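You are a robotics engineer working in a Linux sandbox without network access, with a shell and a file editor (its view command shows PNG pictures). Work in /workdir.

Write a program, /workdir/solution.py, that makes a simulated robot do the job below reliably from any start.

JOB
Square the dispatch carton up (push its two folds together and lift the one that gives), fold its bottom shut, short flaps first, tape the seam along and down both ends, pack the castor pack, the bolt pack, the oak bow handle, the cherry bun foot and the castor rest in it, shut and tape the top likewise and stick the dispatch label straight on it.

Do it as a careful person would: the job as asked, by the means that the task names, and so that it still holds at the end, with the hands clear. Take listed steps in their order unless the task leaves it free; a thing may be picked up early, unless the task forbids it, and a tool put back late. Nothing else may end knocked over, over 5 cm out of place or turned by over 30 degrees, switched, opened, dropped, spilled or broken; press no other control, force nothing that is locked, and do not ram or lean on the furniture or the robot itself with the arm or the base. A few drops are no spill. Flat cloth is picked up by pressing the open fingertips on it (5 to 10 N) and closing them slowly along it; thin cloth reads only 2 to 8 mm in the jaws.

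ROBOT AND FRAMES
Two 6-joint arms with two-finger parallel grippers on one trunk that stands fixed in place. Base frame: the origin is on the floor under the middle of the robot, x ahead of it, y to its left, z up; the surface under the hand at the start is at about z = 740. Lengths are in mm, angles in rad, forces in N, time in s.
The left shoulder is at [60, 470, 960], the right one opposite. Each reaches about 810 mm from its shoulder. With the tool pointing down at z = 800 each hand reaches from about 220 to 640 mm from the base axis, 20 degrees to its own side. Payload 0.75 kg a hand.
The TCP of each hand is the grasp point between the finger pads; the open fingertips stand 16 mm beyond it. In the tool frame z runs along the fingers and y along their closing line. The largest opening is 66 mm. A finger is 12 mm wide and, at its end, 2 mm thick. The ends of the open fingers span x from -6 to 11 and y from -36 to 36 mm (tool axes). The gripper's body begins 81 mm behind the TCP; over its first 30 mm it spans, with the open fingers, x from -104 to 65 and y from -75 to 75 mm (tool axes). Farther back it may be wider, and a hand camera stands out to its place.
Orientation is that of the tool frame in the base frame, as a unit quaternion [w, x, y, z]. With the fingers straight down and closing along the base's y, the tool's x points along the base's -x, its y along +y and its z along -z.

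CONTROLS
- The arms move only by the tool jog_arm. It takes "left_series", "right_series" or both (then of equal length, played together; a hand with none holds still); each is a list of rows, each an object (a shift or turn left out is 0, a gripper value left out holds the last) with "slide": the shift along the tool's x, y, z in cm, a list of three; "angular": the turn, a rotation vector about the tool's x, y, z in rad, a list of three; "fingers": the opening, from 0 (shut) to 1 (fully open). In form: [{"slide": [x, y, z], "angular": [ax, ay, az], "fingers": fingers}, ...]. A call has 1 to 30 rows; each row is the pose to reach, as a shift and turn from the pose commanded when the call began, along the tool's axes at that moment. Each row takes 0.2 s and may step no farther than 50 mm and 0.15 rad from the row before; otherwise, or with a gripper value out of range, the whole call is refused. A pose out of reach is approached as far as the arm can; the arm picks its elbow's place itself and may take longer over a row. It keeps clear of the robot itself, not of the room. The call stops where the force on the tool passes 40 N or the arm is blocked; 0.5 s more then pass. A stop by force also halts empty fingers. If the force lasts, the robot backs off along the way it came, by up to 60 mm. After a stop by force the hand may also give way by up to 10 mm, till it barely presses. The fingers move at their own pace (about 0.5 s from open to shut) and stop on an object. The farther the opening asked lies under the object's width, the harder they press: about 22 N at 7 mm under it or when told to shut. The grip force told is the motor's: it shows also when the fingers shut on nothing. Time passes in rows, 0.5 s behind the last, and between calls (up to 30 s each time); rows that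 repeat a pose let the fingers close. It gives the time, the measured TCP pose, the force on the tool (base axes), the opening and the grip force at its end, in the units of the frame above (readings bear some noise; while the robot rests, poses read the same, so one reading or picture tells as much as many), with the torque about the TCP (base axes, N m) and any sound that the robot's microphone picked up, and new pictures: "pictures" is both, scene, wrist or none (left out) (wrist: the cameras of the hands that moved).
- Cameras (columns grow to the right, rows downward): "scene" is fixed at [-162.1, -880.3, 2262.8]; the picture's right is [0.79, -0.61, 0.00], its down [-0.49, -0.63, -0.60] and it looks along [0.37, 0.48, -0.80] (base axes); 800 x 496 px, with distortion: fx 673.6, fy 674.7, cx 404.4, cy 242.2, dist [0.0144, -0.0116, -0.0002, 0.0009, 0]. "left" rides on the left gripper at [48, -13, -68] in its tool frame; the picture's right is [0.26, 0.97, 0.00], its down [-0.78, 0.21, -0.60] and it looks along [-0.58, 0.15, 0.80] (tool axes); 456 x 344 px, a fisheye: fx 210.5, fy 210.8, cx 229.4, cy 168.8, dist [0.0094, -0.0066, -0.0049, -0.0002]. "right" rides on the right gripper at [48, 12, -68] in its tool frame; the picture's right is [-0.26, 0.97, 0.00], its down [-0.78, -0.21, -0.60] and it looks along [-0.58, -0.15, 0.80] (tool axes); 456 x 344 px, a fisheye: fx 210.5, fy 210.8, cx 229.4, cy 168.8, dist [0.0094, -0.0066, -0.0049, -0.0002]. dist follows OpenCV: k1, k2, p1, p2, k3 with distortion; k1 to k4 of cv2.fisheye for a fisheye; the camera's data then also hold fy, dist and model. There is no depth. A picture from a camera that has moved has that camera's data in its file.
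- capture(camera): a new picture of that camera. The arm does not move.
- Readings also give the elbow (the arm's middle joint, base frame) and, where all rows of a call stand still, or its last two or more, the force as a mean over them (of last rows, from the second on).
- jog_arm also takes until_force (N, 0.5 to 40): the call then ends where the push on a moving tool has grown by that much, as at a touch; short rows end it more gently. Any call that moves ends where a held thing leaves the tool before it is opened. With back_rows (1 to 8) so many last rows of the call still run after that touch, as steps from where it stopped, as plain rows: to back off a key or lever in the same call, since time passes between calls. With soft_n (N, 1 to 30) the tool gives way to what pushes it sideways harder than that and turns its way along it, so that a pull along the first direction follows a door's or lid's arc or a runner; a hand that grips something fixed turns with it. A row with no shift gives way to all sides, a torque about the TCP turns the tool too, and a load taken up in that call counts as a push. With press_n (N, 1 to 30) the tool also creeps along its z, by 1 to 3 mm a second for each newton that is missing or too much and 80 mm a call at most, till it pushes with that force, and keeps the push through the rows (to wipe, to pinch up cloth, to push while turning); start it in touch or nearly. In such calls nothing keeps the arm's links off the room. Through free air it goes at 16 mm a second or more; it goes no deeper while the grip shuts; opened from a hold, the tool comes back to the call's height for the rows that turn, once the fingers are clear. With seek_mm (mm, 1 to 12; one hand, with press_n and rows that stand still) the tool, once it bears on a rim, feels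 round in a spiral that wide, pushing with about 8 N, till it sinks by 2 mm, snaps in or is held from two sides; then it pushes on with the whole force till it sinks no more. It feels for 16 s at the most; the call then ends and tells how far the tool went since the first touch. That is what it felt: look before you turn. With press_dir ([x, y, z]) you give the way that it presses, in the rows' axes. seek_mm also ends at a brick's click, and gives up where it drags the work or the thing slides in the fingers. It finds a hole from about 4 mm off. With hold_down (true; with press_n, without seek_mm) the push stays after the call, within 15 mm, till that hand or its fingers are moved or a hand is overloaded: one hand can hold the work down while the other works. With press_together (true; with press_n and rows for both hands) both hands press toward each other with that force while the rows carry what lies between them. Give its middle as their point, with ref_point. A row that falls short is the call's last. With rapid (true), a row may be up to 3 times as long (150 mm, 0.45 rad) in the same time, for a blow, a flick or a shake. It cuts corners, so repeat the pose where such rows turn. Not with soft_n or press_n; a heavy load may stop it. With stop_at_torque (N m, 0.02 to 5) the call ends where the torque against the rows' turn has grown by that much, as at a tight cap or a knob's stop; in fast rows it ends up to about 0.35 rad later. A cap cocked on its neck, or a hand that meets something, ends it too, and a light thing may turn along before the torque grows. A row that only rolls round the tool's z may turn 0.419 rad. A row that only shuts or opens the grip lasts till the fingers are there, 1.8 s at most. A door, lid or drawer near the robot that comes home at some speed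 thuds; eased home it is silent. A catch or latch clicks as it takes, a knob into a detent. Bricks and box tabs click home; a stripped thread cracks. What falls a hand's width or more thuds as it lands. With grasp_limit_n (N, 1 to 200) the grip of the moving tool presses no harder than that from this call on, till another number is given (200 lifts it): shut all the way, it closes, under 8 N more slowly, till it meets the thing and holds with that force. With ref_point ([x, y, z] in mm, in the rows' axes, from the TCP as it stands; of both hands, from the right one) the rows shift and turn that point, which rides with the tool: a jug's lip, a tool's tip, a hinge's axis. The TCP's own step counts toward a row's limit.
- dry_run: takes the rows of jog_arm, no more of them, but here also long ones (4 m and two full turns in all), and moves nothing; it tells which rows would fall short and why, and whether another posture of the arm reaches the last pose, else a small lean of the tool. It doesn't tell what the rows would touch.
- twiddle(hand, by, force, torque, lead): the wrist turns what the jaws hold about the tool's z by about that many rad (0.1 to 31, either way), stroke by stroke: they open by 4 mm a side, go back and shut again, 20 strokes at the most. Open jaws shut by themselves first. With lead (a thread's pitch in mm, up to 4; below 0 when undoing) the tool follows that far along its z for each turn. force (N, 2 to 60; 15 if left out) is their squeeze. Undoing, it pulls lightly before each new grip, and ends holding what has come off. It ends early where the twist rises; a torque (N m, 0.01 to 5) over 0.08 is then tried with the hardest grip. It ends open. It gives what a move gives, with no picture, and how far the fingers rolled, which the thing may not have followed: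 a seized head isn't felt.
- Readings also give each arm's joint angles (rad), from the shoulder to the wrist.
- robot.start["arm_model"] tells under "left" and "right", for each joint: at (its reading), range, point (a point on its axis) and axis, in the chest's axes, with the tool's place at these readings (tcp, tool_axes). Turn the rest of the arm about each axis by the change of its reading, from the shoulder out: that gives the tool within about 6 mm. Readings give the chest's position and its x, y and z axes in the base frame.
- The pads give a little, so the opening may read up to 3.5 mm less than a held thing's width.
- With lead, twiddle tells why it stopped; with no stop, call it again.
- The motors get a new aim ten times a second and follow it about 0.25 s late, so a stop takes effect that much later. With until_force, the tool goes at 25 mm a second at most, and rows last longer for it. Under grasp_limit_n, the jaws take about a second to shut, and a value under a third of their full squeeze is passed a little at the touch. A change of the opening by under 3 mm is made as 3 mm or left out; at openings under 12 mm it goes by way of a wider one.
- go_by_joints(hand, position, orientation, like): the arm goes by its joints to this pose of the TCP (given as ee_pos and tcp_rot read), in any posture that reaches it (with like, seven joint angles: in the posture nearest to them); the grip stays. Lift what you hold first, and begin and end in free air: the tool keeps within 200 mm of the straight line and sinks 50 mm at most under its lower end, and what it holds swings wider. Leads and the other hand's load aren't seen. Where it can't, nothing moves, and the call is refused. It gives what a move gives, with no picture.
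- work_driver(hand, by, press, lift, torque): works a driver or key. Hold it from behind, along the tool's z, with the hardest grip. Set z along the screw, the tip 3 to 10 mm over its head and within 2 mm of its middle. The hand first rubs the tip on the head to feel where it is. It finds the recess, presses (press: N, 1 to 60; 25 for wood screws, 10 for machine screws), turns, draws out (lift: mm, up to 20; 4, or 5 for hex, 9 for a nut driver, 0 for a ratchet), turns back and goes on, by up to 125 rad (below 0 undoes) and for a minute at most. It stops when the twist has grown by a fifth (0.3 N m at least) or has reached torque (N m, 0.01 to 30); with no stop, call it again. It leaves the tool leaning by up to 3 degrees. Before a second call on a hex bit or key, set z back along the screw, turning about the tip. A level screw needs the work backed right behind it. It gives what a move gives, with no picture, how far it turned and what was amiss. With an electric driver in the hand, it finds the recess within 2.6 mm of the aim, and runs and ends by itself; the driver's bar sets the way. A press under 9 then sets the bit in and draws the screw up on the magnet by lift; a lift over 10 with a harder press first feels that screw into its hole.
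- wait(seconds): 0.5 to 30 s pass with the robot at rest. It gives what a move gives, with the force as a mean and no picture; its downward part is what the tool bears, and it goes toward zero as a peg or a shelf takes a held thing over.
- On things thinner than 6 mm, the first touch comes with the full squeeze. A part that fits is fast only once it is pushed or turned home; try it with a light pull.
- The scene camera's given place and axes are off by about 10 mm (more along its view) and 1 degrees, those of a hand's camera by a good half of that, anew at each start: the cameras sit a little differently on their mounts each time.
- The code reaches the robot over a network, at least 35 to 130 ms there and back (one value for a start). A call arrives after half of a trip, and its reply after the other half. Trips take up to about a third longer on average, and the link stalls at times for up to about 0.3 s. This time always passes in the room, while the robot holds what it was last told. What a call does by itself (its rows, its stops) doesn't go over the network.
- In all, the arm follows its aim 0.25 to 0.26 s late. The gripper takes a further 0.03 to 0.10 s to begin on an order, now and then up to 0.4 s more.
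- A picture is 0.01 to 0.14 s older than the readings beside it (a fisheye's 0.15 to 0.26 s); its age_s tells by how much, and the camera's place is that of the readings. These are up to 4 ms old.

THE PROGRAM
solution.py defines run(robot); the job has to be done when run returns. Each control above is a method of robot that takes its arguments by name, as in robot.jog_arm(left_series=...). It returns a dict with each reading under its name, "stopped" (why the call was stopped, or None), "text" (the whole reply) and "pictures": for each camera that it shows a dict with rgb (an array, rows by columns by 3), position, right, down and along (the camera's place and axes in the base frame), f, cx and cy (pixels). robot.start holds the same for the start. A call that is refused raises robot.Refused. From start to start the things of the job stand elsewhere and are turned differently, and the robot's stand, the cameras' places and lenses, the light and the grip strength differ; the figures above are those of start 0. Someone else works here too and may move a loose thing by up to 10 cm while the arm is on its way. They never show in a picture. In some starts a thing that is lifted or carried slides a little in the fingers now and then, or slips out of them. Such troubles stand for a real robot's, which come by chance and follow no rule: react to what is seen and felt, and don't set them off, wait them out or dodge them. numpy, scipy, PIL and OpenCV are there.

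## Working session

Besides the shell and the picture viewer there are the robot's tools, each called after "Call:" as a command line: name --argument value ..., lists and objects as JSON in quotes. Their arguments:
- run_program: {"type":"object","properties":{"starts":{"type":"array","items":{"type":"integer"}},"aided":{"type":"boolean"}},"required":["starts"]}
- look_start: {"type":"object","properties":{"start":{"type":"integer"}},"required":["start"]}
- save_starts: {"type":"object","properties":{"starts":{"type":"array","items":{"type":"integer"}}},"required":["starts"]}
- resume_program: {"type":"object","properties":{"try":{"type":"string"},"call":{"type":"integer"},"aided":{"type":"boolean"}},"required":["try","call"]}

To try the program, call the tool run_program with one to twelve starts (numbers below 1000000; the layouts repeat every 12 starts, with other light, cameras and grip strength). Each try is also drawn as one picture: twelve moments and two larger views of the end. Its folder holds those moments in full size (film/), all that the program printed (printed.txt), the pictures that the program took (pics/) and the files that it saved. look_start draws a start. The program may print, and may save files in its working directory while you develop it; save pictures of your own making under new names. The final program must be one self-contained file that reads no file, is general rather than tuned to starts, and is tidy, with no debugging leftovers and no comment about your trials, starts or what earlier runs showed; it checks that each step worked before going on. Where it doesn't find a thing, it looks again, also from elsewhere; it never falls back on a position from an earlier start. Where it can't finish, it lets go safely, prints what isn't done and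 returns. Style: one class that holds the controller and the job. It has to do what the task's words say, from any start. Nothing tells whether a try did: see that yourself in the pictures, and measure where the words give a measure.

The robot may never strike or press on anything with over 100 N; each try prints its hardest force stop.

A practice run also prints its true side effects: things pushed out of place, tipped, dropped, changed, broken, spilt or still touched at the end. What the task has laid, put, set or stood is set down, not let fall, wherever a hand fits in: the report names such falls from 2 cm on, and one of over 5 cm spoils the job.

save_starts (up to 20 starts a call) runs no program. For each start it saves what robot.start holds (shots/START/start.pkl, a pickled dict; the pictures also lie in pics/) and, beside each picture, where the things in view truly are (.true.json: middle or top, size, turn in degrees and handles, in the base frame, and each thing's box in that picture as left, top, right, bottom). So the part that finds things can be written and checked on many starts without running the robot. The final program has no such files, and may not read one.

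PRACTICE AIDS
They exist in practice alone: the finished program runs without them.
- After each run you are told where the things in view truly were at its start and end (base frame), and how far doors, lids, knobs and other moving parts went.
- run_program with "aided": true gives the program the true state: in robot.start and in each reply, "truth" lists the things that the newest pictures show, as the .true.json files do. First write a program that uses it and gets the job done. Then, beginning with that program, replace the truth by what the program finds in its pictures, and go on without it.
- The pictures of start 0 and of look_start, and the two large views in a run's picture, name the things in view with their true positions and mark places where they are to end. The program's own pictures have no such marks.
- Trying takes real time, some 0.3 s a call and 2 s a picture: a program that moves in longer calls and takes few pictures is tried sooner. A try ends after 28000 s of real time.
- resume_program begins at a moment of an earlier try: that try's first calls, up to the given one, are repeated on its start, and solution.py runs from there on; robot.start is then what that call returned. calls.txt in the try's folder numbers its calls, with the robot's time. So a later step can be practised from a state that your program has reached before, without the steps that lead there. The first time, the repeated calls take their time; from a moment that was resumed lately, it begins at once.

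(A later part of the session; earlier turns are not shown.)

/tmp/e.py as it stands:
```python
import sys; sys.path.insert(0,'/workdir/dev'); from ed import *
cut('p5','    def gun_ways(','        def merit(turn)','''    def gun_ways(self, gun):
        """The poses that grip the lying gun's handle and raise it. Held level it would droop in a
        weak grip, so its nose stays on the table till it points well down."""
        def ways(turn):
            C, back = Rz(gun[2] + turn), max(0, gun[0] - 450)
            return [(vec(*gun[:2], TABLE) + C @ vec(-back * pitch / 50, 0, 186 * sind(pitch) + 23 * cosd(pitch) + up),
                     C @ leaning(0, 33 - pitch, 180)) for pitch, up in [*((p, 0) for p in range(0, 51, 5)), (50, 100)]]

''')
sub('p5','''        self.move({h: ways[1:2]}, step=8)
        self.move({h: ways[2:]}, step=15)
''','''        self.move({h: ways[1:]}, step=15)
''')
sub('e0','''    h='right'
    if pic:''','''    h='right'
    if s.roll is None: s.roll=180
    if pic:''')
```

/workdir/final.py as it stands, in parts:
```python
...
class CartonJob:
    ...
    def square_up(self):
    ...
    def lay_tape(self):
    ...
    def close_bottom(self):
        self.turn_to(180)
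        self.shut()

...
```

View /tmp/p138.png

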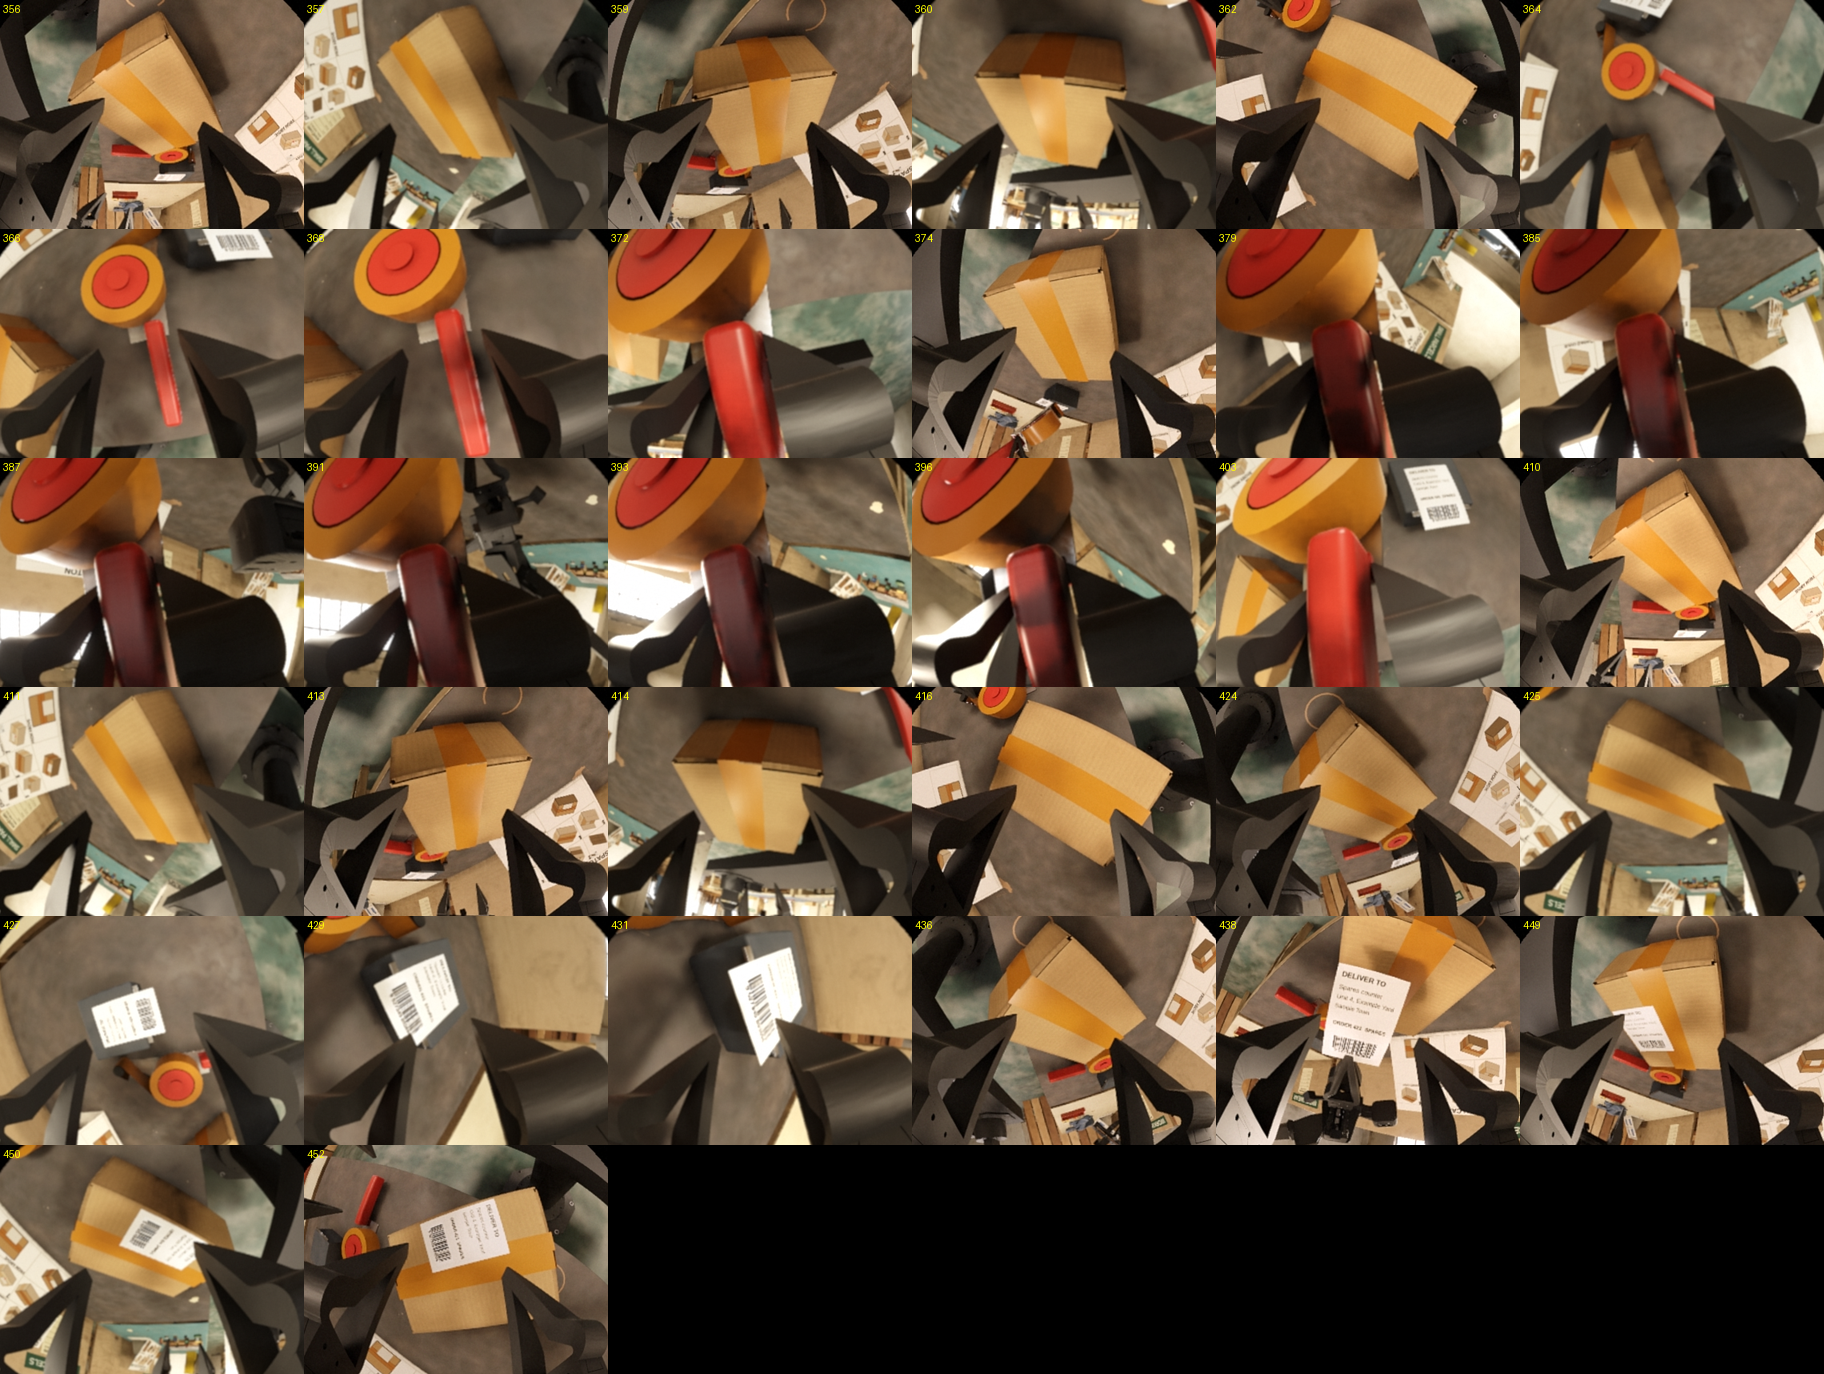

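View /tmp/p132.png

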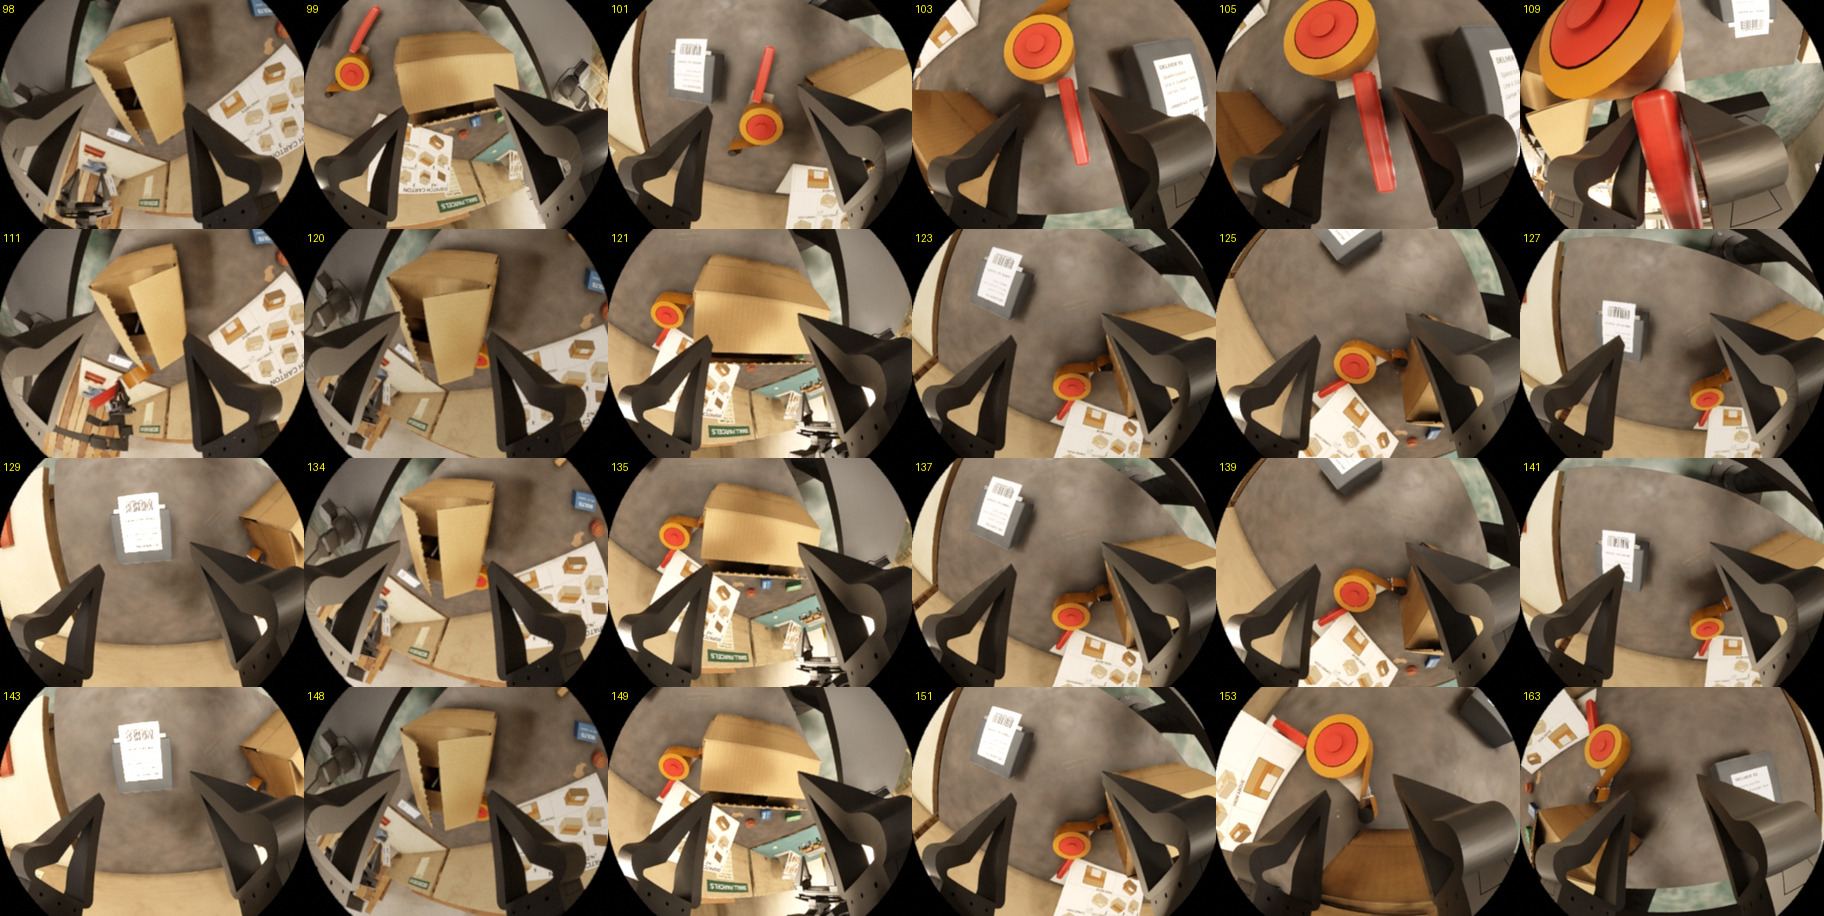

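```bash
cd /workdir && cat dev/p1.py
```

```text
class CartonJob:
    """The controller of both arms and the job that they do."""

    def __init__(self, robot):
        self.robot = robot
        self.now = dict(robot.start)
        self.offset = {h: np.zeros(6) for h in HANDS}     # joint zeros, rad
        self.mount = {h: np.zeros(6) for h in HANDS}      # camera mount errors, mm and mrad
        self.lead = {h: np.zeros(6) for h in HANDS}       # friction that is being made up for
        self.trim = {h: np.zeros(6) for h in HANDS}
        self.load = {h: None for h in HANDS}              # weight in N and its place in the tool
        self.carried = {h: [] for h in HANDS}             # outline of the load, in the tool
        self.contact = {h: np.zeros(3) for h in HANDS}    # where in the tool a push acts
        self.box = vec(440, -40, 90)                      # x, y and heading of the carton's seam
        self.rack = 0.0                                   # by how much it is out of square
        self.roll = None                                  # about the seam; 0 is upright, None flat
        self.bends = np.zeros((2, 2))                     # bottom and top: short and long flaps
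        self.former = None                                # roll and bends before an unchecked step
        self.flat = None                                  # the carton's pose while it is flat
        self.gun = self.gun_grip = None                   # the gun's roller in the tool, and its seat
        self.gun_rest = self.gun_park = None              # poses: where it belongs, where it waits
        self.label_roll = 0                               # of the hand that holds the label
        self.label_laid = False
        self.spots = {}                                   # where the items were last seen
        self.packed = {}                                  # those in the carton, with their heights
        self.heard = []                                   # the tape's sounds so far
        self.flaws = []                                   # what has not been done properly
        self.lens, self.sent, self.plan, self.goal = {}, {}, {}, {}
        for h in HANDS:
            (p, R), picture = self.read_pose(h), robot.start["pictures"][h]
            u, _, w = np.linalg.svd(R.T @ vec(picture["right"], picture["down"], picture["along"]).T)
            self.lens[h] = R.T @ (vec(*picture["position"]) - p), u @ w
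            self.take_as_is(h)
        self.init_job()

    # ------------------------------------------------------------ readings

    def read_pose(self, h):
        w, x, y, z = self.now[h + "_tcp_rot"]
        return vec(*self.now[h + "_ee_pos"]), Rotation.from_quat([x, y, z, w]).as_matrix()

    def read_joints(self, h):
        told = np.delete(vec(*self.now[h + "_joint angles"]), 2)
        return self.nearest(h, *self.read_pose(h), told, strict=False)

    def joints(self, h):
        q = self.read_joints(h)
        return q + self.offset[h] + FLEX * forward(h, q)[3]

    def pose(self, h):
        """Where the TCP truly is."""
        return forward(h, self.joints(h))[:2]

    def tip(self, h):
        p, R = self.pose(h)
        return p + TIP * R[:, 2]

    def width(self, h):
        return float(self.now[h + "_grip_width"])

    def force(self, h):
        return vec(*self.now[h + "_force"])

    def holds(self, h):
        return len(self.carried[h]) > 0

    def forget_load(self, h):
        self.load[h], self.carried[h], self.contact[h] = None, [], np.zeros(3)

    def on_box(self, point):
        """A point in the standing carton's frame: along the seam, across it and over the rim."""
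        return Rz(-self.box[2]) @ (point - vec(*self.box[:2], TABLE + self.rim))

    @property
    def rim(self):
        """Height of the standing carton's upper flaps when they are shut."""
        return CENTRE_HEIGHT[self.roll] + 51

    @property
    def upper(self):
        """Which end of the standing carton is up: 0 the bottom, 1 the top."""
        return int(self.roll == 0)

    @property
    def solids(self):
        return carton(np.r_[self.box, self.rack], self.roll, self.bends)

    @property
    def bulk(self):
        """Half length, half width and height of the room that the carton takes."""
        if self.roll is None:
            return np.zeros(3)
        return np.abs((np.vstack(self.solids) - vec(*self.box[:2], TABLE)) @ Rz(self.box[2])).max(0)

    # ------------------------------------------------------------ motion

    @staticmethod
    def nearest(h, p, R, q, strict=True):
        found = [q + wrap(k - q, 2 * np.pi) for k in inverse(h, p, R)]
        if found:
            return min(found, key=lambda k: np.abs(k - q).sum())
        if strict:
            raise Trouble(f"the {h} hand cannot reach {np.round(p)}")
        return q

    def take_as_is(self, h):
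        """After a stop the robot holds the measured pose: plan on from there."""
        q = self.read_joints(h)
        self.sent[h] = forward(h, q - SAG * forward(h, q)[3])[:2]
        self.plan[h] = self.joints(h)
        opening = self.goal[h][2] if h in self.goal else FULL_OPEN
        self.goal[h] = (*self.pose(h), opening, np.zeros(3))
        self.lead[h] = np.zeros(6)

    def command(self, h, q, push):
        """The pose to ask for so that the soft joints come to q and the tool pushes so."""
        _, R, J, weight = forward(h, q)
        self.lead[h] = np.clip(self.lead[h] + 3 * (q - self.plan[h]), -FRICTION, FRICTION)
        self.plan[h] = q
        wrench = np.r_[push, np.cross(R @ self.contact[h], push) / 1000]
        if self.load[h]:
            newton, place = self.load[h]
            wrench = wrench + newton * np.r_[Z, np.cross(R @ place, Z) / 1000]
        q = q - self.offset[h] - (FLEX + SAG) * weight + J.T @ wrench / STIFFNESS
        q = np.clip(q + self.lead[h] + self.trim[h], JOINT_LOW + 0.02, JOINT_HIGH - 0.02)
        return forward(h, q)[:2]

    def call(self, name, **args):
        try:
            reply = getattr(self.robot, name)(**args)
        except self.robot.Refused as refusal:
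            raise Trouble(f"a move was refused: {refusal}") from refusal
        self.now.update(reply)
        self.heard += [sound for sound in (reply.get("heard") or "").split(", ") if sound in ("rip", "snap")]
        return reply

    def play(self, paths, hold=0, **options):
        """Run rows (p, R, opening, push) of true poses."""
        count = max(len(path) for path in paths.values()) + hold
        solved = {}
        for h, path in paths.items():
            q, solved[h] = self.plan[h], []
            for way in path + path[-1:] * (count - len(path)):
                q = self.nearest(h, way[0], way[1], q)
                if joint_margin(q - self.offset[h]) < -0.03:
                    raise Trouble(f"the {h} arm cannot turn far enough at {np.round(way[0])}")
                solved[h].append((q, way))
        rows = {h: [] for h in paths}
        last = {h: self.sent[h] for h in paths}
        for k in range(count):
            spin = max(np.abs(solved[h][k][0] - self.plan[h]).max() for h in paths)
            poses = {h: self.command(h, solved[h][k][0], solved[h][k][1][3]) for h in paths}
            n = max(int(spin / 0.22) + 1, *(self.steps(last[h], poses[h], 49, 0.148) for h in paths))
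            for h in paths:
                self.goal[h] = solved[h][k][1]
                rows[h] += [(*self.between(last[h], poses[h], (i + 1) / n), self.goal[h][2])
                            for i in range(n)]
            last = poses
        for k in range(0, len(next(iter(rows.values()))), 30):
            series = {}
            for h in paths:
                p0, R0 = self.sent[h]
                series[h + "_series"] = [
                    {"slide": (R0.T @ (p - p0) / 10).tolist(), "angular": rotvec(R0.T @ R).tolist(),
                     "fingers": float(np.clip(g / FULL_OPEN, 0, 1))} for p, R, g in rows[h][k:k + 30]]
            reply = self.call("jog_arm", **series, **options)
            for h in paths:
                self.sent[h] = rows[h][k:k + 30][-1][:2]
            if reply["stopped"] or "out of reach" in reply["text"]:
                for h in paths:
                    self.take_as_is(h)
                    gripping = self.width(h) > 5 and self.now[h + "_finger_force"] > 3
                    if f"({h} hand): the held thing left" in reply["text"] and not gripping:
                        self.forget_load(h)
                raise Trouble(f"a move ended early: {reply['stopped'] or 'the arm fell short'}")
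        for h in paths:
            self.plan[h] = self.nearest(h, *self.goal[h][:2], self.joints(h))

    @staticmethod
    def steps(a, b, shift, turn):
        return max(1, int(np.ceil(max(norm(b[0] - a[0]) / shift, norm(rotvec(b[1] @ a[1].T)) / turn))))

    @staticmethod
    def between(a, b, k):
        return a[0] + k * (b[0] - a[0]), rot(k * rotvec(b[1] @ a[1].T)) @ a[1]

    def move(self, ways, step=36, **options):
        """Straight lines through waypoints (p, R, opening, push); the hands keep in step.
        An opening that is left out stays as it is, a push that is left out is none."""
        paths, last = {h: [] for h in ways}, {h: self.goal[h] for h in ways}
        for k in range(max(len(w) for w in ways.values())):
            ahead = {}
            for h, w in ways.items():
                p, R, g, push = (*w[min(k, len(w) - 1)], None, None)[:4]
                ahead[h] = (vec(*p), R, last[h][2] if g is None else g,
                            np.zeros(3) if push is None else vec(*push))
            n = max(max(self.steps(last[h], ahead[h], step, min(0.12, step / 150)),
                        int(norm(ahead[h][3] - last[h][3]) * 2 / step)) for h in ways)
            for h, (_, _, g, push) in ahead.items():
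                paths[h] += [(*self.between(last[h], ahead[h], i / n), g,
                              last[h][3] + (push - last[h][3]) * i / n) for i in range(1, n + 1)]
            last = ahead
        return self.play(paths, **options)

    def give(self, h, way, direction):
        """By how many mm a newton along a direction pushes the hand from a pose."""
        J = forward(h, self.nearest(h, *way[:2], self.plan[h], strict=False))[2][:3]
        return 1000 * norm(J / STIFFNESS @ J.T @ direction)

    def make_up(self, h, along=(1, 1, 0)):
        """Add what the hand has fallen short of its goal to all further commands."""
        miss = (self.goal[h][0] - self.pose(h)[0]) * along / 1000
        self.trim[h] += np.linalg.lstsq(forward(h, self.plan[h])[2], np.r_[miss, 0, 0, 0], rcond=0.02)[0]

    def posture(self, h, ways):
        """How well the arm can run through poses, the joint angles to begin with, and how far
        the joints then stay from their limits."""
        best, route = (-10.0, None, -9.0), ways[:1]
        for a, b in zip(ways, ways[1:]):
            n = self.steps(a, b, 60, 0.2)
            route += [self.between(a, b, k / n) for k in range(1, n + 1)]
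        for first in inverse(h, *ways[0][:2]):
            q, margin = first, 0.25
            for way in route:
                reached = self.nearest(h, way[0], way[1], q, strict=False)
                margin, q = min(margin, joint_margin(reached - self.offset[h]) - 9 * (reached is q)), reached
            merit = margin - 0.3 * (margin < 0) - 0.03 * np.abs(first - self.plan[h]).max() - 0.02 * abs(first[3])
            best = max(best, (merit, first, margin), key=lambda b: b[0])
        return best

    def clearance(self, h, postures):
        """How far a hand and what it carries stay from the carton and the things on the table."""
        shape = np.vstack([HAND_OUTLINE, *self.carried[h]])
        points = np.vstack([p + shape @ R.T for p, R, _, _ in (forward(h, q) for q in postures)])
        return min(gap(points, self.box, self.bulk), points[:, 2].min() - TABLE - 65)

    def swing(self, ways, hold=0, tries=3):
        """Go through free air, along lines of the joints that arch over what is in the way,
        to each hand's first waypoint, in the posture that suits the further ones."""
        arcs, n = {}, 1
        for h, way in ways.items():
            start, end = self.plan[h], self.posture(h, way)[1]
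            if end is None or joint_margin(end - self.offset[h]) < -0.03:
                raise Trouble(f"the {h} hand cannot reach {np.round(way[0][0])}")
            wanted = min(25, self.clearance(h, (start, end)) - 3)
            for arch in np.arange(0, 0.61, 0.1):
                def arc(k, start=start, end=end, arch=arch):
                    return start + (end - start) * k - vec(0, arch, 0, 0, 0, 0) * np.sin(np.pi * k)
                if self.clearance(h, map(arc, np.linspace(0, 1, 16))) > wanted:
                    break
            probe = [forward(h, arc(k / 8)) for k in range(9)]
            n = max(n, int(np.abs(end - start).max() / 0.2) + 1,
                    *(-(-self.steps(a, b, 44 / 20, 0.135 / 20) * 8 // 20) for a, b in zip(probe, probe[1:])))
            arcs[h] = arc, (*way[0], self.goal[h][2])[2]
        try:
            self.play({h: [(*forward(h, arc(k / n))[:2], opening, np.zeros(3)) for k in range(1, n + 1)]
                       for h, (arc, opening) in arcs.items()}, hold)
        except Trouble:
            # Rows can stall where a wrist is straight; a joint move gets through there.
            if not tries or self.now["stopped"] or min(abs(self.plan[h][4]) for h in ways) > 0.25:
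                raise
            for h, (arc, _) in arcs.items():
                self.jump(h, self.plan[h], arc(1)[4])
            self.swing(ways, hold, tries - 1)

    def jump(self, h, q, side=0):
        """The robot's own joint move, which also makes the commanded pose known. A wrist that is
        nearly straight is bent, to the given side."""
        if abs(q[4]) < 0.25:
            q = np.r_[q[:4], np.copysign(0.3, side or q[4]), q[5]]
        p, R = self.command(h, q, np.zeros(3))
        x, y, z, w = Rotation.from_matrix(R).as_quat().tolist()
        reply = self.call("go_by_joints", hand=h, position=p.tolist(), orientation=[w, x, y, z],
                          like=np.insert(q, 2, 0).tolist())
        self.sent[h], self.goal[h] = (p, R), (*forward(h, q)[:2], self.goal[h][2], np.zeros(3))
        if reply["stopped"]:
            self.take_as_is(h)

    def draw_back(self):
        """Raise both hands out of whatever they are at."""
        for _ in range(3):
            paths = {}
            for h in HANDS:
                self.trim[h] = np.zeros(6)
                self.plan[h] = q = self.joints(h)
                paths[h] = [(*forward(h, q)[:2], self.goal[h][2], np.zeros(3))] * 2
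                while paths[h][-1][0][2] < 1090 and len(paths[h]) < 30:
                    p, R, *rest = paths[h][-1]
                    up = self.nearest(h, p + 20 * Z, R, q, strict=False)
                    straight = joint_margin(up) > 0.05 and 0 < np.abs(up - q).max() < 0.2
                    q = up if straight else q - vec(0, 0.05, 0, 0, 0, 0)
                    paths[h].append((*forward(h, q)[:2], *rest))
            with suppress(Trouble):
                self.play(paths)
                break
        for h in HANDS:
            with suppress(Trouble):
                self.jump(h, self.joints(h))

    def stand_aside(self, h):
        """Turn a raised arm outward, out of the other's way."""
        p, R = self.goal[h][:2]
        turn = Rz(SIDE[h] * max(0, -20 - SIDE[h] * heading(p - shoulder(h))))
        self.swing({h: [(shoulder(h) + turn @ (p - shoulder(h)), turn @ R)]})

    def break_off(self, trouble):
        self.P('  !!', trouble)
        print(f"Setback at {self.now['t']:.0f} s: {trouble}.")
        self.draw_back()

    def attempt(self, step, *args):
        """Do a step; where it goes wrong, draw back and look at the carton."""
        try:
            step(*args)
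        except Trouble as trouble:
            self.break_off(trouble)
            self.find_box()

    def insist(self, step, *args, tries=3):
        """Do a step; where it goes wrong, draw back and begin it anew."""
        for left in reversed(range(tries)):
            try:
                return step(*args)
            except Trouble as trouble:
                self.break_off(trouble)
                if not left:
                    raise
                self.find_box()

    def grip(self, openings, rows=3, **options):
        return self.play({h: [(*self.goal[h][:2], g, self.goal[h][3])] * rows
                          for h, g in openings.items()}, **options)

    # ------------------------------------------------------------ cameras

    def as_view(self, h, picture):
        q = self.read_joints(h)
        return dict({k: picture[k] for k in ("rgb", "f", "fy", "cx", "cy", "dist")},
                    hand=h, q=q + FLEX * forward(h, q)[3], opening=self.width(h), seat=self.lens[h])

    def look(self, h):
        return self.as_view(h, self.call("capture", camera=h)["pictures"][h])

    def view_pose(self, h, target, eye, head, up=10):
        """Tool pose that has the camera at eye, with target a little over the picture's middle
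        and the picture's lower edge toward the heading."""
        place, looks = self.lens[h]
        R = axes(target - eye, Rz(head) @ X) @ Rx(-up) @ looks.T
        return eye - R @ place, R
```

```bash
cd /workdir && cat dev/p8.py && cat dev/mk.sh dev/e0.py dev/e.py && cat dev/zdev.py | head -150
```

```text
    # ------------------------------------------------------------ the job

    def shut(self):
        """Fold the upper end of the standing carton shut, short flaps first."""
        self.insist(self.fold_short_flaps)
        self.insist(self.fold_long_flaps)

    def lay_tape(self):
        self.return_gun()
        self.bring_to(BENCH)
        self.take_gun()
        self.find_box()
        if not self.is_at(BENCH, 40):
            raise Trouble("the carton has moved")
        self.tape()

    def return_gun(self):
        if not self.gun_rest:
            return
        if self.width("right") < HANDLE / 2 or not self.holds("right"):
            self.forget_load("right")
            self.take_gun()
        self.put_gun_back()

    def seal(self):
        """Tape the upper end, and go over it again where that has left gaps."""
        for _ in range(3):
            self.insist(self.lay_tape, tries=4)
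            self.insist(self.return_gun)
            if not self.insist(self.bare_spots):
                return
            self.P('  !! bare')
        self.flaws.append(f"the tape on the {('bottom', 'top')[self.upper]} has gaps")

    def close_bottom(self):
        self.turn_to(180)
        self.shut()

    def turn_over(self):
        self.bring_to(MIDDLE)
        self.turn_to(0)

    def put_label_on(self):
        if not self.holds("right"):
            self.bring_to(DESK)
        if not self.label_laid:
            if not self.holds("right"):
                self.take_label()
            self.find_box()
            self.lay_label()
        self.rub_label()
        return self.label_skew()

    def label(self):
        if self.insist(self.put_label_on) > 8:
            self.flaws.append("the label lies askew")

    def let_go(self):
        """Put down what the hands hold, as well as can be, and take them clear."""
        self.draw_back()
        try:
            if self.gun_rest and self.width("right") > HANDLE / 2:
                self.put_gun_back()
            if self.holds("left"):
                sole, R = self.carried["left"].mean(0), leaning(0, 12)
                ways = [(vec(400, 330, TABLE + up) - R @ sole, R) for up in (150, 0)]
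                self.swing({"left": ways})
                self.move({"left": ways[1:]}, step=10)
            self.grip({h: FULL_OPEN for h in HANDS})
        except Trouble:
            pass
        self.draw_back()

    def run(self):
        steps = (("square the carton up", self.square_up), ("fold its bottom shut", self.close_bottom),
                 ("tape the bottom", self.seal), ("stand it upright", self.turn_over), ("pack it", self.pack),
                 ("fold its top shut", self.shut), ("tape the top", self.seal), ("label it", self.label))
        for k, (_, step) in enumerate(steps):
            try:
                step()
            except Trouble as trouble:
                self.let_go()
                self.flaws.append(f"stopped because {trouble}; still to do: {', '.join(s for s, _ in steps[k:])}")
                break
        print(f"Not done: {'; '.join(self.flaws)}." if self.flaws else "The carton is packed, taped and labelled.")
#!/bin/bash
cd /workdir/dev; cat p?.py e0.py ${1:-e.py} zdev.py > ../solution.py; python3 -m py_compile ../solution.py && echo ok

    def init_job(self): pass
    def showgun(s,tag): G(s,tag,False)
    def showfit(s,cams,model,best):
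        if s.mock: return
        s.P('   fit',s.n,best[0],'q%.2f'%best[1],'err',best[0][:3]-s.truebox() if 'carton' in s.T() and any(k+' wall' in s.T() for k in('left','right','back')) else None,*[fit([c],model,best[0],TAN,vec(30,30,10,.1))[0][:3]-best[0][:3] for c in cams if len(cams)>1])
def see(s,tag):
    s.call('capture',camera='scene'); s.show(tag)
def G(s,tag,pic=True):
    h='right'
    if s.roll is None: s.roll=180
    if pic: s.call('capture',camera='scene')
    g=s.truth.get('red tape gun',dict(centre=(0,0,0),handles=[(1,1,1)])); p,R=s.pose(h); c=R.T@(vec(*g['centre'])-p); k=R.T@(vec(*g['handles'][0])-p)
    tb=s.tb
    d=c-k; u=unit(d*vec(1,0,1)); tw=np.degrees(np.arctan2(-d[1],norm(d[[0,2]])))-10.8
    ut=u*cosd(tw)-Y*sind(tw); vt=-Y*cosd(tw)-u*sind(tw); rt=k+236*ut-33*vt
    s.snap(); B=Rz(-s.box[2]); m=B@(p+R@s.gun[0]-vec(*s.box[:2],TABLE+s.rim)) if hasattr(s,'gun') else ''
    s.P(s.n,tag,'g%.0f tw%.1f'%(np.degrees(np.arctan2(u[0],u[2])),tw),'true',(Rz(-tb[2])@(vec(*g['handles'][0])+R@(rt-k)-vec(*tb[:2],TABLE+s.rim))).round(),'model',np.round(m) if len(m) else '','F',B@s.force(h))
    if s.mock: u=vec(sind(67),0,cosd(67)); rt=180*u+33*Y
    return rt, np.column_stack([u,-Y,np.cross(u,-Y)])
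def IT(s):
    try: b=s.truebox()
    except Exception: return 'no box'
    S=Rz(b[2]); return ' | '.join(f"{n.split()[-1][0]+n[0]} {(S.T@(vec(*t['centre'])-vec(*b[:2],TABLE))).round().astype(int).tolist()} y{wrap(t['yaw']-b[2],180):.0f} t{t['tilt']}" for n,t in s.T().items() if n in [i.name for i in ITEMS] and norm(vec(*t['centre'][:2])-s.box[:2])<150)
def LB(s,tag,pic=True):
    if pic: s.call('capture',camera='scene')
    t=s.T().get('label'); b=s.tb; B=Rz(-s.box[2]); o=vec(*s.box[:2],TABLE+s.rim)
    s.P(s.n,tag,*[f'{h[0]} {(B@(s.tip(h)-o)).round()} F{(B@s.force(h)).round()}' for h in HANDS],'label',t and ((Rz(-b[2])@(vec(*t['centre'])-vec(*b[:2],TABLE+s.rim))).round(),round(wrap(t['yaw']+90-b[2],180)),t['tilt']))
def ITS(s):
    if s.mock: return ''
    s.call('capture',camera='scene'); a=IT(s)
    if 'ho' not in a: s.call('capture',camera='left'); a=IT(s)
    return a+' tip %s'%(s.on_box(s.tip('left'))+s.rim*Z).round()+' F%s'%(Rz(-s.box[2])@s.force('left')).round()
def exp(s):
    s.run()

import pickle, os, sys, traceback, time
np.set_printoptions(precision=1, suppress=True, linewidth=200)
GUNS={k:(t['centre'][0]-38,t['centre'][1]-18,t['yaw']) for k,t in pickle.load(open('/workdir/dev/guns.pkl','rb')).items()}
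class Dev(CartonJob):
    mock=property(lambda s:type(s.robot).__name__=='Mock')
    def T(s): return {k:t for k,t in s.truth.items() if t['t']==s.now['t']}
    def ang(s):
        T=s.T(); return next((T[k]['now'] if k!='back wall' else 180-T[k]['now'] for k in('left wall','right wall','back wall') if k in T),-1)
    def __init__(s,robot):
        s.n=0; s.f=open('log.txt','w'); s.rec=[]; s.quiet=False; s.vn=0; s.robot=robot; s.now=dict(robot.start); s.truth={}
        if s.now['t']>0:
            sn=[pickle.load(open(f,'rb')) for f in open('/workdir/dev/resume.txt').read().split()[-6:][::-1]]
            d=lambda x:abs(x[0]['t']-s.now['t'])+sum(norm(vec(*x[0][h+'_ee_pos'])-s.now[h+'_ee_pos']) for h in HANDS)
            sn=min(sn,key=d); s.contact={h:np.zeros(3) for h in HANDS}; s.rack=0.; s.spots={}; s.heard=[]; s.flaws=[]; s.packed=0; s.__dict__.update({k:v for k,v in sn[1].items() if k not in('rim','bulk')}); s.packed=s.packed or {}; s.gun_grip=s.gun_grip if s.gun_grip is None else np.r_[s.gun_grip,0][:5]; s.P('resumed',s.n,round(d(sn),1))
        else: super().__init__(robot)
        s.upd(robot.start)
    def upd(s,r):
        for t in r.get('truth') or []:
            k=t['name'].replace('dispatch ','').replace('carton ',''); o=s.truth.get(k)
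            if o and 'now' not in t and k!='inside' and s.now['t']-o['t']<9 and norm(vec(*t['centre'])-o['centre'])>12 and min(norm(s.pose(h)[0]-c) for h in HANDS for c in (t['centre'],o['centre']))>(260 if k=='carton' else 110) and not(k in[i.name for i in ITEMS] and norm(vec(*t['centre'][:2])-s.box[:2])<150): s.P('  MOVED',s.n,k,o['centre'],t['centre'])
            s.truth[k]=dict(t,t=s.now['t'])
    def joints(s,h): return s.plan[h] if s.mock and h in s.plan else super().joints(h)
    def fit_box(s,*a,**k):
        if s.mock: s.former=None; return True
        return super().fit_box(*a,**k)
    def bare_spots(s):
        r=super().bare_spots(); return 0 if s.mock else r
    def measure_gun(s,*a,**k):
        if not s.mock: return super().measure_gun(*a,**k)
        p,R=s.pose('right'); return s.on_box(p+R@s.gun[0])
    def measure_label(s): return (0,0) if s.mock else super().measure_label()
    def label_skew(s):
        try: return super().label_skew()
        except Trouble:
            if s.mock: return 0
            raise
    def let_go(s):
        s.P('Traceback',*[f'{f.name}:{f.lineno}' for f in traceback.extract_tb(sys.exc_info()[2])],repr(sys.exc_info()[1])); super().let_go()
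    def pick(s,item):
        s.item=item.grip; super().pick(item)
    def fit_item(s,cams,item,x,*a):
        if not s.mock:
            r=super().fit_item(cams,item,x,*a); t=s.T().get(item.name)
            if t and r[1]>.55 and len(cams)==1: s.P('   item',s.n,item.name[:8],r[0],'q%.2f'%r[1],'err',r[0][:2]-t['centre'][:2],'%.1f'%wrap(r[0][2]-t['yaw'],180))
            return r
        t=s.truth[item.name]; return s.__dict__.get('pulled',{}).get(item.name,vec(*t['centre'][:2],t['yaw'])),1
    def locate(s,cams,model,x,*a):
        if not s.mock: return super().locate(cams,model,x,*a)
        if model is gun_solids: return vec(*GUNS.get(s.layout,(450,-360,0))),1
        if model is flat_solids: return x,1
        t=s.truth['label']; return vec(*t['centre'][:2],t['yaw']+90,0)[:len(x)],1
    layout=property(lambda s:s.robot.layout)
    def calibrate(s):
        if not s.mock:
            f=super().calibrate(); s.P('cal',f,*[np.degrees(x) for x in s.offset.values()]); return f
        b=s.truth['front bottom flap']; a=wrap(heading(b['axis'])-90,180); return vec(*(vec(*b['centre'])+Rz(a)@X*94)[:2],a)
    @property
    def tb(s):
        try: s._tb=s.truebox()
        except Exception: pass
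        return s.__dict__.get('_tb',s.box)
    def pull_closer(s,item,spot,far):
        r=super().pull_closer(item,spot,far); s.__dict__.setdefault('pulled',{})[item.name]=r; return r
    def width(s,h): return max(super().width(h),22 if h=='right' else s.__dict__.get('item',0)) if s.mock else super().width(h)
    def truebox(s):
        if s.mock: return s.box
        T=s.T(); c=vec(*T['carton']['centre'][:2]); a=Rz(T['carton']['yaw'])@X; hd=s.box[2]+wrap(heading(a)-s.box[2],180); n=(Rz(hd)@Y)[:2]
        w=[vec(*T[k]['centre'][:2]) for k in('left wall','right wall','back wall') if k in T]
        n=n*np.sign((w[0]-c)@n); m=c+87*n
        if 'back wall' in T: m=(c+T['back wall']['centre'][:2])/2
        return vec(*(m+s.gauge),hd)
    gauge=vec(0,0)
    def snap(s):
        if s.mock: return
        d={k:v for k,v in s.__dict__.items() if k not in('robot','f','rec','now') and not callable(v)}
        os.makedirs('snaps',exist_ok=True); pickle.dump(({k:v for k,v in s.now.items() if k!='pictures'},d),open('snaps/%d.pkl'%s.n,'wb'))
    def P(s,*a): print(*a,file=s.f,flush=True)
    def call(s,name,**a):
        r=super().call(name,**a); s.n+=1; s.upd(r); s.rec.append({k:v for k,v in r.items() if k!='pictures'})
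        extra=[l for l in r['text'].split('\n') if l and not l.startswith(('left_','right_','t:','chest')) and 'joints allow' not in l and 'stops so far' not in l]
        if extra and name!='capture': s.P('  >>',s.n,' | '.join(extra)[:150])
        return r
    def as_view(s,h,pic):
        v=super().as_view(h,pic); v['truth']={k:t for k,t in s.truth.items() if t['t']==s.now['t']}; v['n']=s.n
        os.makedirs('views',exist_ok=True); pickle.dump((v,s.offset,s.mount),open('views/%03d_%s.pkl'%(s.n,h[0]),'wb'))
        return v
    def tr(s):
        T={k:t for k,t in s.truth.items() if t['t']==s.now['t']}; o=''
        if 'carton' in T: c=T['carton']; o+=f"C{c['centre']} y{c['yaw']} t{c['tilt']} "
        o+='a=%.1f '%s.ang()
        for k,t in sorted(T.items()):
            if 'now' in t and 'wall' not in k and abs(t['now'])>2: o+=''.join(w[0]+(w[1] if w in('back','bottom') else '') for w in k.split()[:2])+f"={t['now']:.0f} "
        return o.replace('.0','')
    def show(s,tag='',hs=()):
        o=f'[{s.n}] {tag} t={s.now["t"]:.1f} '+s.tr()
        for h in hs:
            h={'l':'left','r':'right'}[h[0]]
            p,R=s.pose(h); c,C=s.goal[h][:2]
            o+=f'\n    {h[0]} p={p} e={p-c} re={np.degrees(rotvec(R@C.T))} F={s.force(h)} g={s.width(h)}'
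        s.P(o); s.snap()
    def play(s,*a,**k):
        super().play(*a,**k); ok=True
        if s.mock: s.P('  mock',s.n,*[f'{h[0]}:{np.degrees(s.plan[h]).round().astype(int).tolist()} m{np.degrees(joint_margin(s.plan[h])):.0f}' for h in a[0]])
        if ok: s.rec[-1]['cmd']=dict(s.sent)
        s.snap()
        return ok
def logged(name):
    f=getattr(Dev,name)
    def g(s,*a,**k):
        r=f(s,*a,**k); s.show(name); return r
    setattr(Dev,name,g)
for name in 'square_up tumble shift fold_short_flaps fold_long_flaps seal pack label'.split(): logged(name)
def run(robot):
    s=Dev(robot); t=time.time()
    try: exp(s)
    except Exception: s.P('Traceback',*[f'{f.name}:{f.lineno}' for f in traceback.extract_tb(sys.exc_info()[2])],repr(sys.exc_info()[1]))
    s.P('real %.0f s, sim %.0f s'%(time.time()-t,s.now['t'])); pickle.dump(s.rec,open('rec.pkl','wb'))
```

```bash
cd /workdir && cat > dev/e_half.py <<'E'
def exp(s):
    s.square_up(); s.close_bottom(); s.lay_tape()
E
sh dev/mk.sh e_half.py; grep -l "held thing left" runs/*/printed.txt | while read f; do echo $f $(grep "held thing left" $f | cut -c1-110 | head -2); done | tail -30
```

```text
ok
runs/076_start28/printed.txt Stopped because a move ended early: stopped in row 6 (right hand): the held thing left the tool; the commanded
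runs/108_start85/printed.txt Setback at 228 s: a move ended early: stopped in row 25 (right hand): the held thing left the tool; the comman
runs/108_start86/printed.txt Setback at 601 s: a move ended early: stopped in row 17 (right hand): the held thing left the tool; the comman
runs/108_start95/printed.txt Setback at 458 s: a move ended early: stopped in row 8 (left hand): the held thing left the tool; the commande
runs/109_start101/printed.txt Setback at 302 s: a move ended early: stopped in row 13 (right hand): the held thing left the tool; the comman
runs/109_start103/printed.txt Setback at 421 s: a move ended early: stopped in row 4 (left hand): the held thing left the tool; the commande Setback at 451 s: a move ended early: stopped in row 4 (left hand): the held thing left the tool; the commande
runs/109_start105/printed.txt Setback at 217 s: a move ended early: stopped in row 7 (right hand): the held thing left the tool; the command
runs/109_start97/printed.txt Setback at 430 s: a move ended early: stopped in row 6 (left hand): the held thing left the tool; the commande
runs/111_start110/printed.txt Setback at 379 s: a move ended early: stopped in row 9 (left hand): the held thing left the tool; the commande Setback at 437 s: a move ended early: stopped in row 5 (left hand): the held thing left the tool; the commande
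runs/111_start115/printed.txt Setback at 467 s: a move ended early: stopped in row 8 (left hand): the held thing left the tool; the commande
runs/111_start116/printed.txt Setback at 395 s: a move ended early: stopped in row 4 (left hand): the held thing left the tool; the commande Setback at 687 s: a move ended early: stopped in row 9 (right hand): the held thing left the tool; the command
runs/117_start115/printed.txt Setback at 378 s: a move ended early: stopped in row 4 (left hand): the held thing left the tool; the commande
runs/121_start132/printed.txt Setback at 236 s: a move ended early: stopped in row 22 (right hand): the held thing left the tool; the comman
runs/121_start136/printed.txt Setback at 407 s: a move ended early: stopped in row 4 (left hand): the held thing left the tool; the commande
```

Call:
run_program --starts '[132]' --aided true

```text
start 132: the program ran to its end; ended at 273 s after 139 calls; force stops 0; side effects: spares gun is still touched; picture: runs/122_start132/film.png
truly, at the start (base frame, mm): castor pack middle [459.0, 400.0, 757.0], turned 156.0 degrees; dispatch carton inside top [429.0, 69.0, 828.0], turned -105.0 degrees; bolt pack middle [565.0, 266.0, 755.0], turned -123.0 degrees; oak bow handle middle [423.0, 285.0, 755.0], turned 104.0 degrees; cherry bun foot middle [670.0, 282.0, 759.0], turned -176.0 degrees; castor rest middle [324.0, 363.0, 749.0], turned -139.0 degrees; dispatch label middle [462.0, -498.0, 815.0], turned -86.0 degrees; dispatch carton back bottom flap middle [336.0, -82.0, 752.0], turned to 0.0 degrees (shut 90.0, open 0.0); dispatch carton right bottom flap middle [331.0, -116.0, 745.0], turned to -0.0 degrees (shut 90.0, open 0.0); dispatch carton back wall middle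 [427.0, -107.0, 752.0], turned to 178.0 degrees (shut 90.0, open 0.0); dispatch carton right wall middle [417.0, -141.0, 745.0], turned to 2.0 degrees (shut 90.0, open 0.0); dispatch carton front bottom flap middle [382.0, 82.0, 742.0], turned to 0.0 degrees (shut 90.0, open 0.0); dispatch carton left bottom flap middle [395.0, 115.0, 749.0], turned to 0.0 degrees (shut 90.0, open 0.0); dispatch carton back top flap middle [517.0, -132.0, 752.0], turned to 0.0 degrees (shut 90.0, open 0.0); dispatch carton right top flap middle [504.0, -165.0, 745.0], turned to -0.0 degrees (shut 90.0, open 0.0); dispatch carton left wall middle [481.0, 91.0, 749.0], turned to 2.0 degrees (shut 90.0, open 0.0)
truly, at the end (base frame, mm): dispatch carton middle [358.0, -147.0, 876.0], turned -47.0 degrees; castor pack middle [459.0, 400.0, 757.0], turned 156.0 degrees; dispatch carton inside top [421.0, -87.0, 921.0], turned -47.0 degrees; bolt pack middle [565.0, 266.0, 755.0], turned -123.0 degrees; oak bow handle middle [423.0, 285.0, 755.0], turned 104.0 degrees; cherry bun foot middle [670.0, 282.0, 759.0], turned -176.0 degrees; castor rest middle [324.0, 363.0, 749.0], turned -139.0 degrees; dispatch label middle [462.0, -498.0, 815.0], turned -86.0 degrees; red tape gun middle [278.0, 58.0, 1094.0], turned -47.0 degrees; dispatch carton back bottom flap middle [452.0, -57.0, 927.0], turned to 90.3 degrees (shut 90.0, open 0.0); dispatch carton left bottom flap middle [367.0, -30.0, 923.0], turned to 90.0 degrees (shut 90.0, open 0.0); dispatch carton front bottom flap middle [389.0, -117.0, 927.0], turned to 90.3 degrees (shut 90.0, open 0.0); dispatch carton back wall middle [484.0, -27.0, 876.0], turned to 89.8 degrees (shut 90.0, open 0.0); dispatch carton right bottom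 flap middle [475.0, -144.0, 923.0], turned to 90.0 degrees (shut 90.0, open 0.0); dispatch carton left wall middle [337.0, 2.0, 876.0], turned to 90.2 degrees (shut 90.0, open 0.0); dispatch carton right wall middle [505.0, -175.0, 876.0], turned to 90.2 degrees (shut 90.0, open 0.0)
truly, parts that move: dispatch carton back bottom flap turns from 90 (shut) to 0 (open) degrees: 0 at the start, -1.5 to 90.3 on the way, 90.3 at the end; dispatch carton right bottom flap turns from 90 (shut) to 0 (open) degrees: -0 at the start, -0 to 147.6 on the way, 90 at the end; dispatch carton back wall turns from 90 (shut) to 0 (open) degrees: 178 at the start, 45 to 178 on the way, 89.8 at the end; dispatch carton right wall turns from 90 (shut) to 0 (open) degrees: 2 at the start, 2 to 135 on the way, 90.2 at the end; dispatch carton front bottom flap turns from 90 (shut) to 0 (open) degrees: 0 at the start, -1.4 to 90.3 on the way, 90.3 at the end; dispatch carton left bottom flap turns from 90 (shut) to 0 (open) degrees: 0 at the start, 0 to 147.5 on the way, 90 at the end; dispatch carton back top flap turns from 90 (shut) to 0 (open) degrees: 0 at the start, 0 to 5.4 on the way, 1 at the end; dispatch carton right top flap turns from 90 (shut) to 0 (open) degrees: -0 at the start, -0 to -0 on the way, -0 at the end
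```

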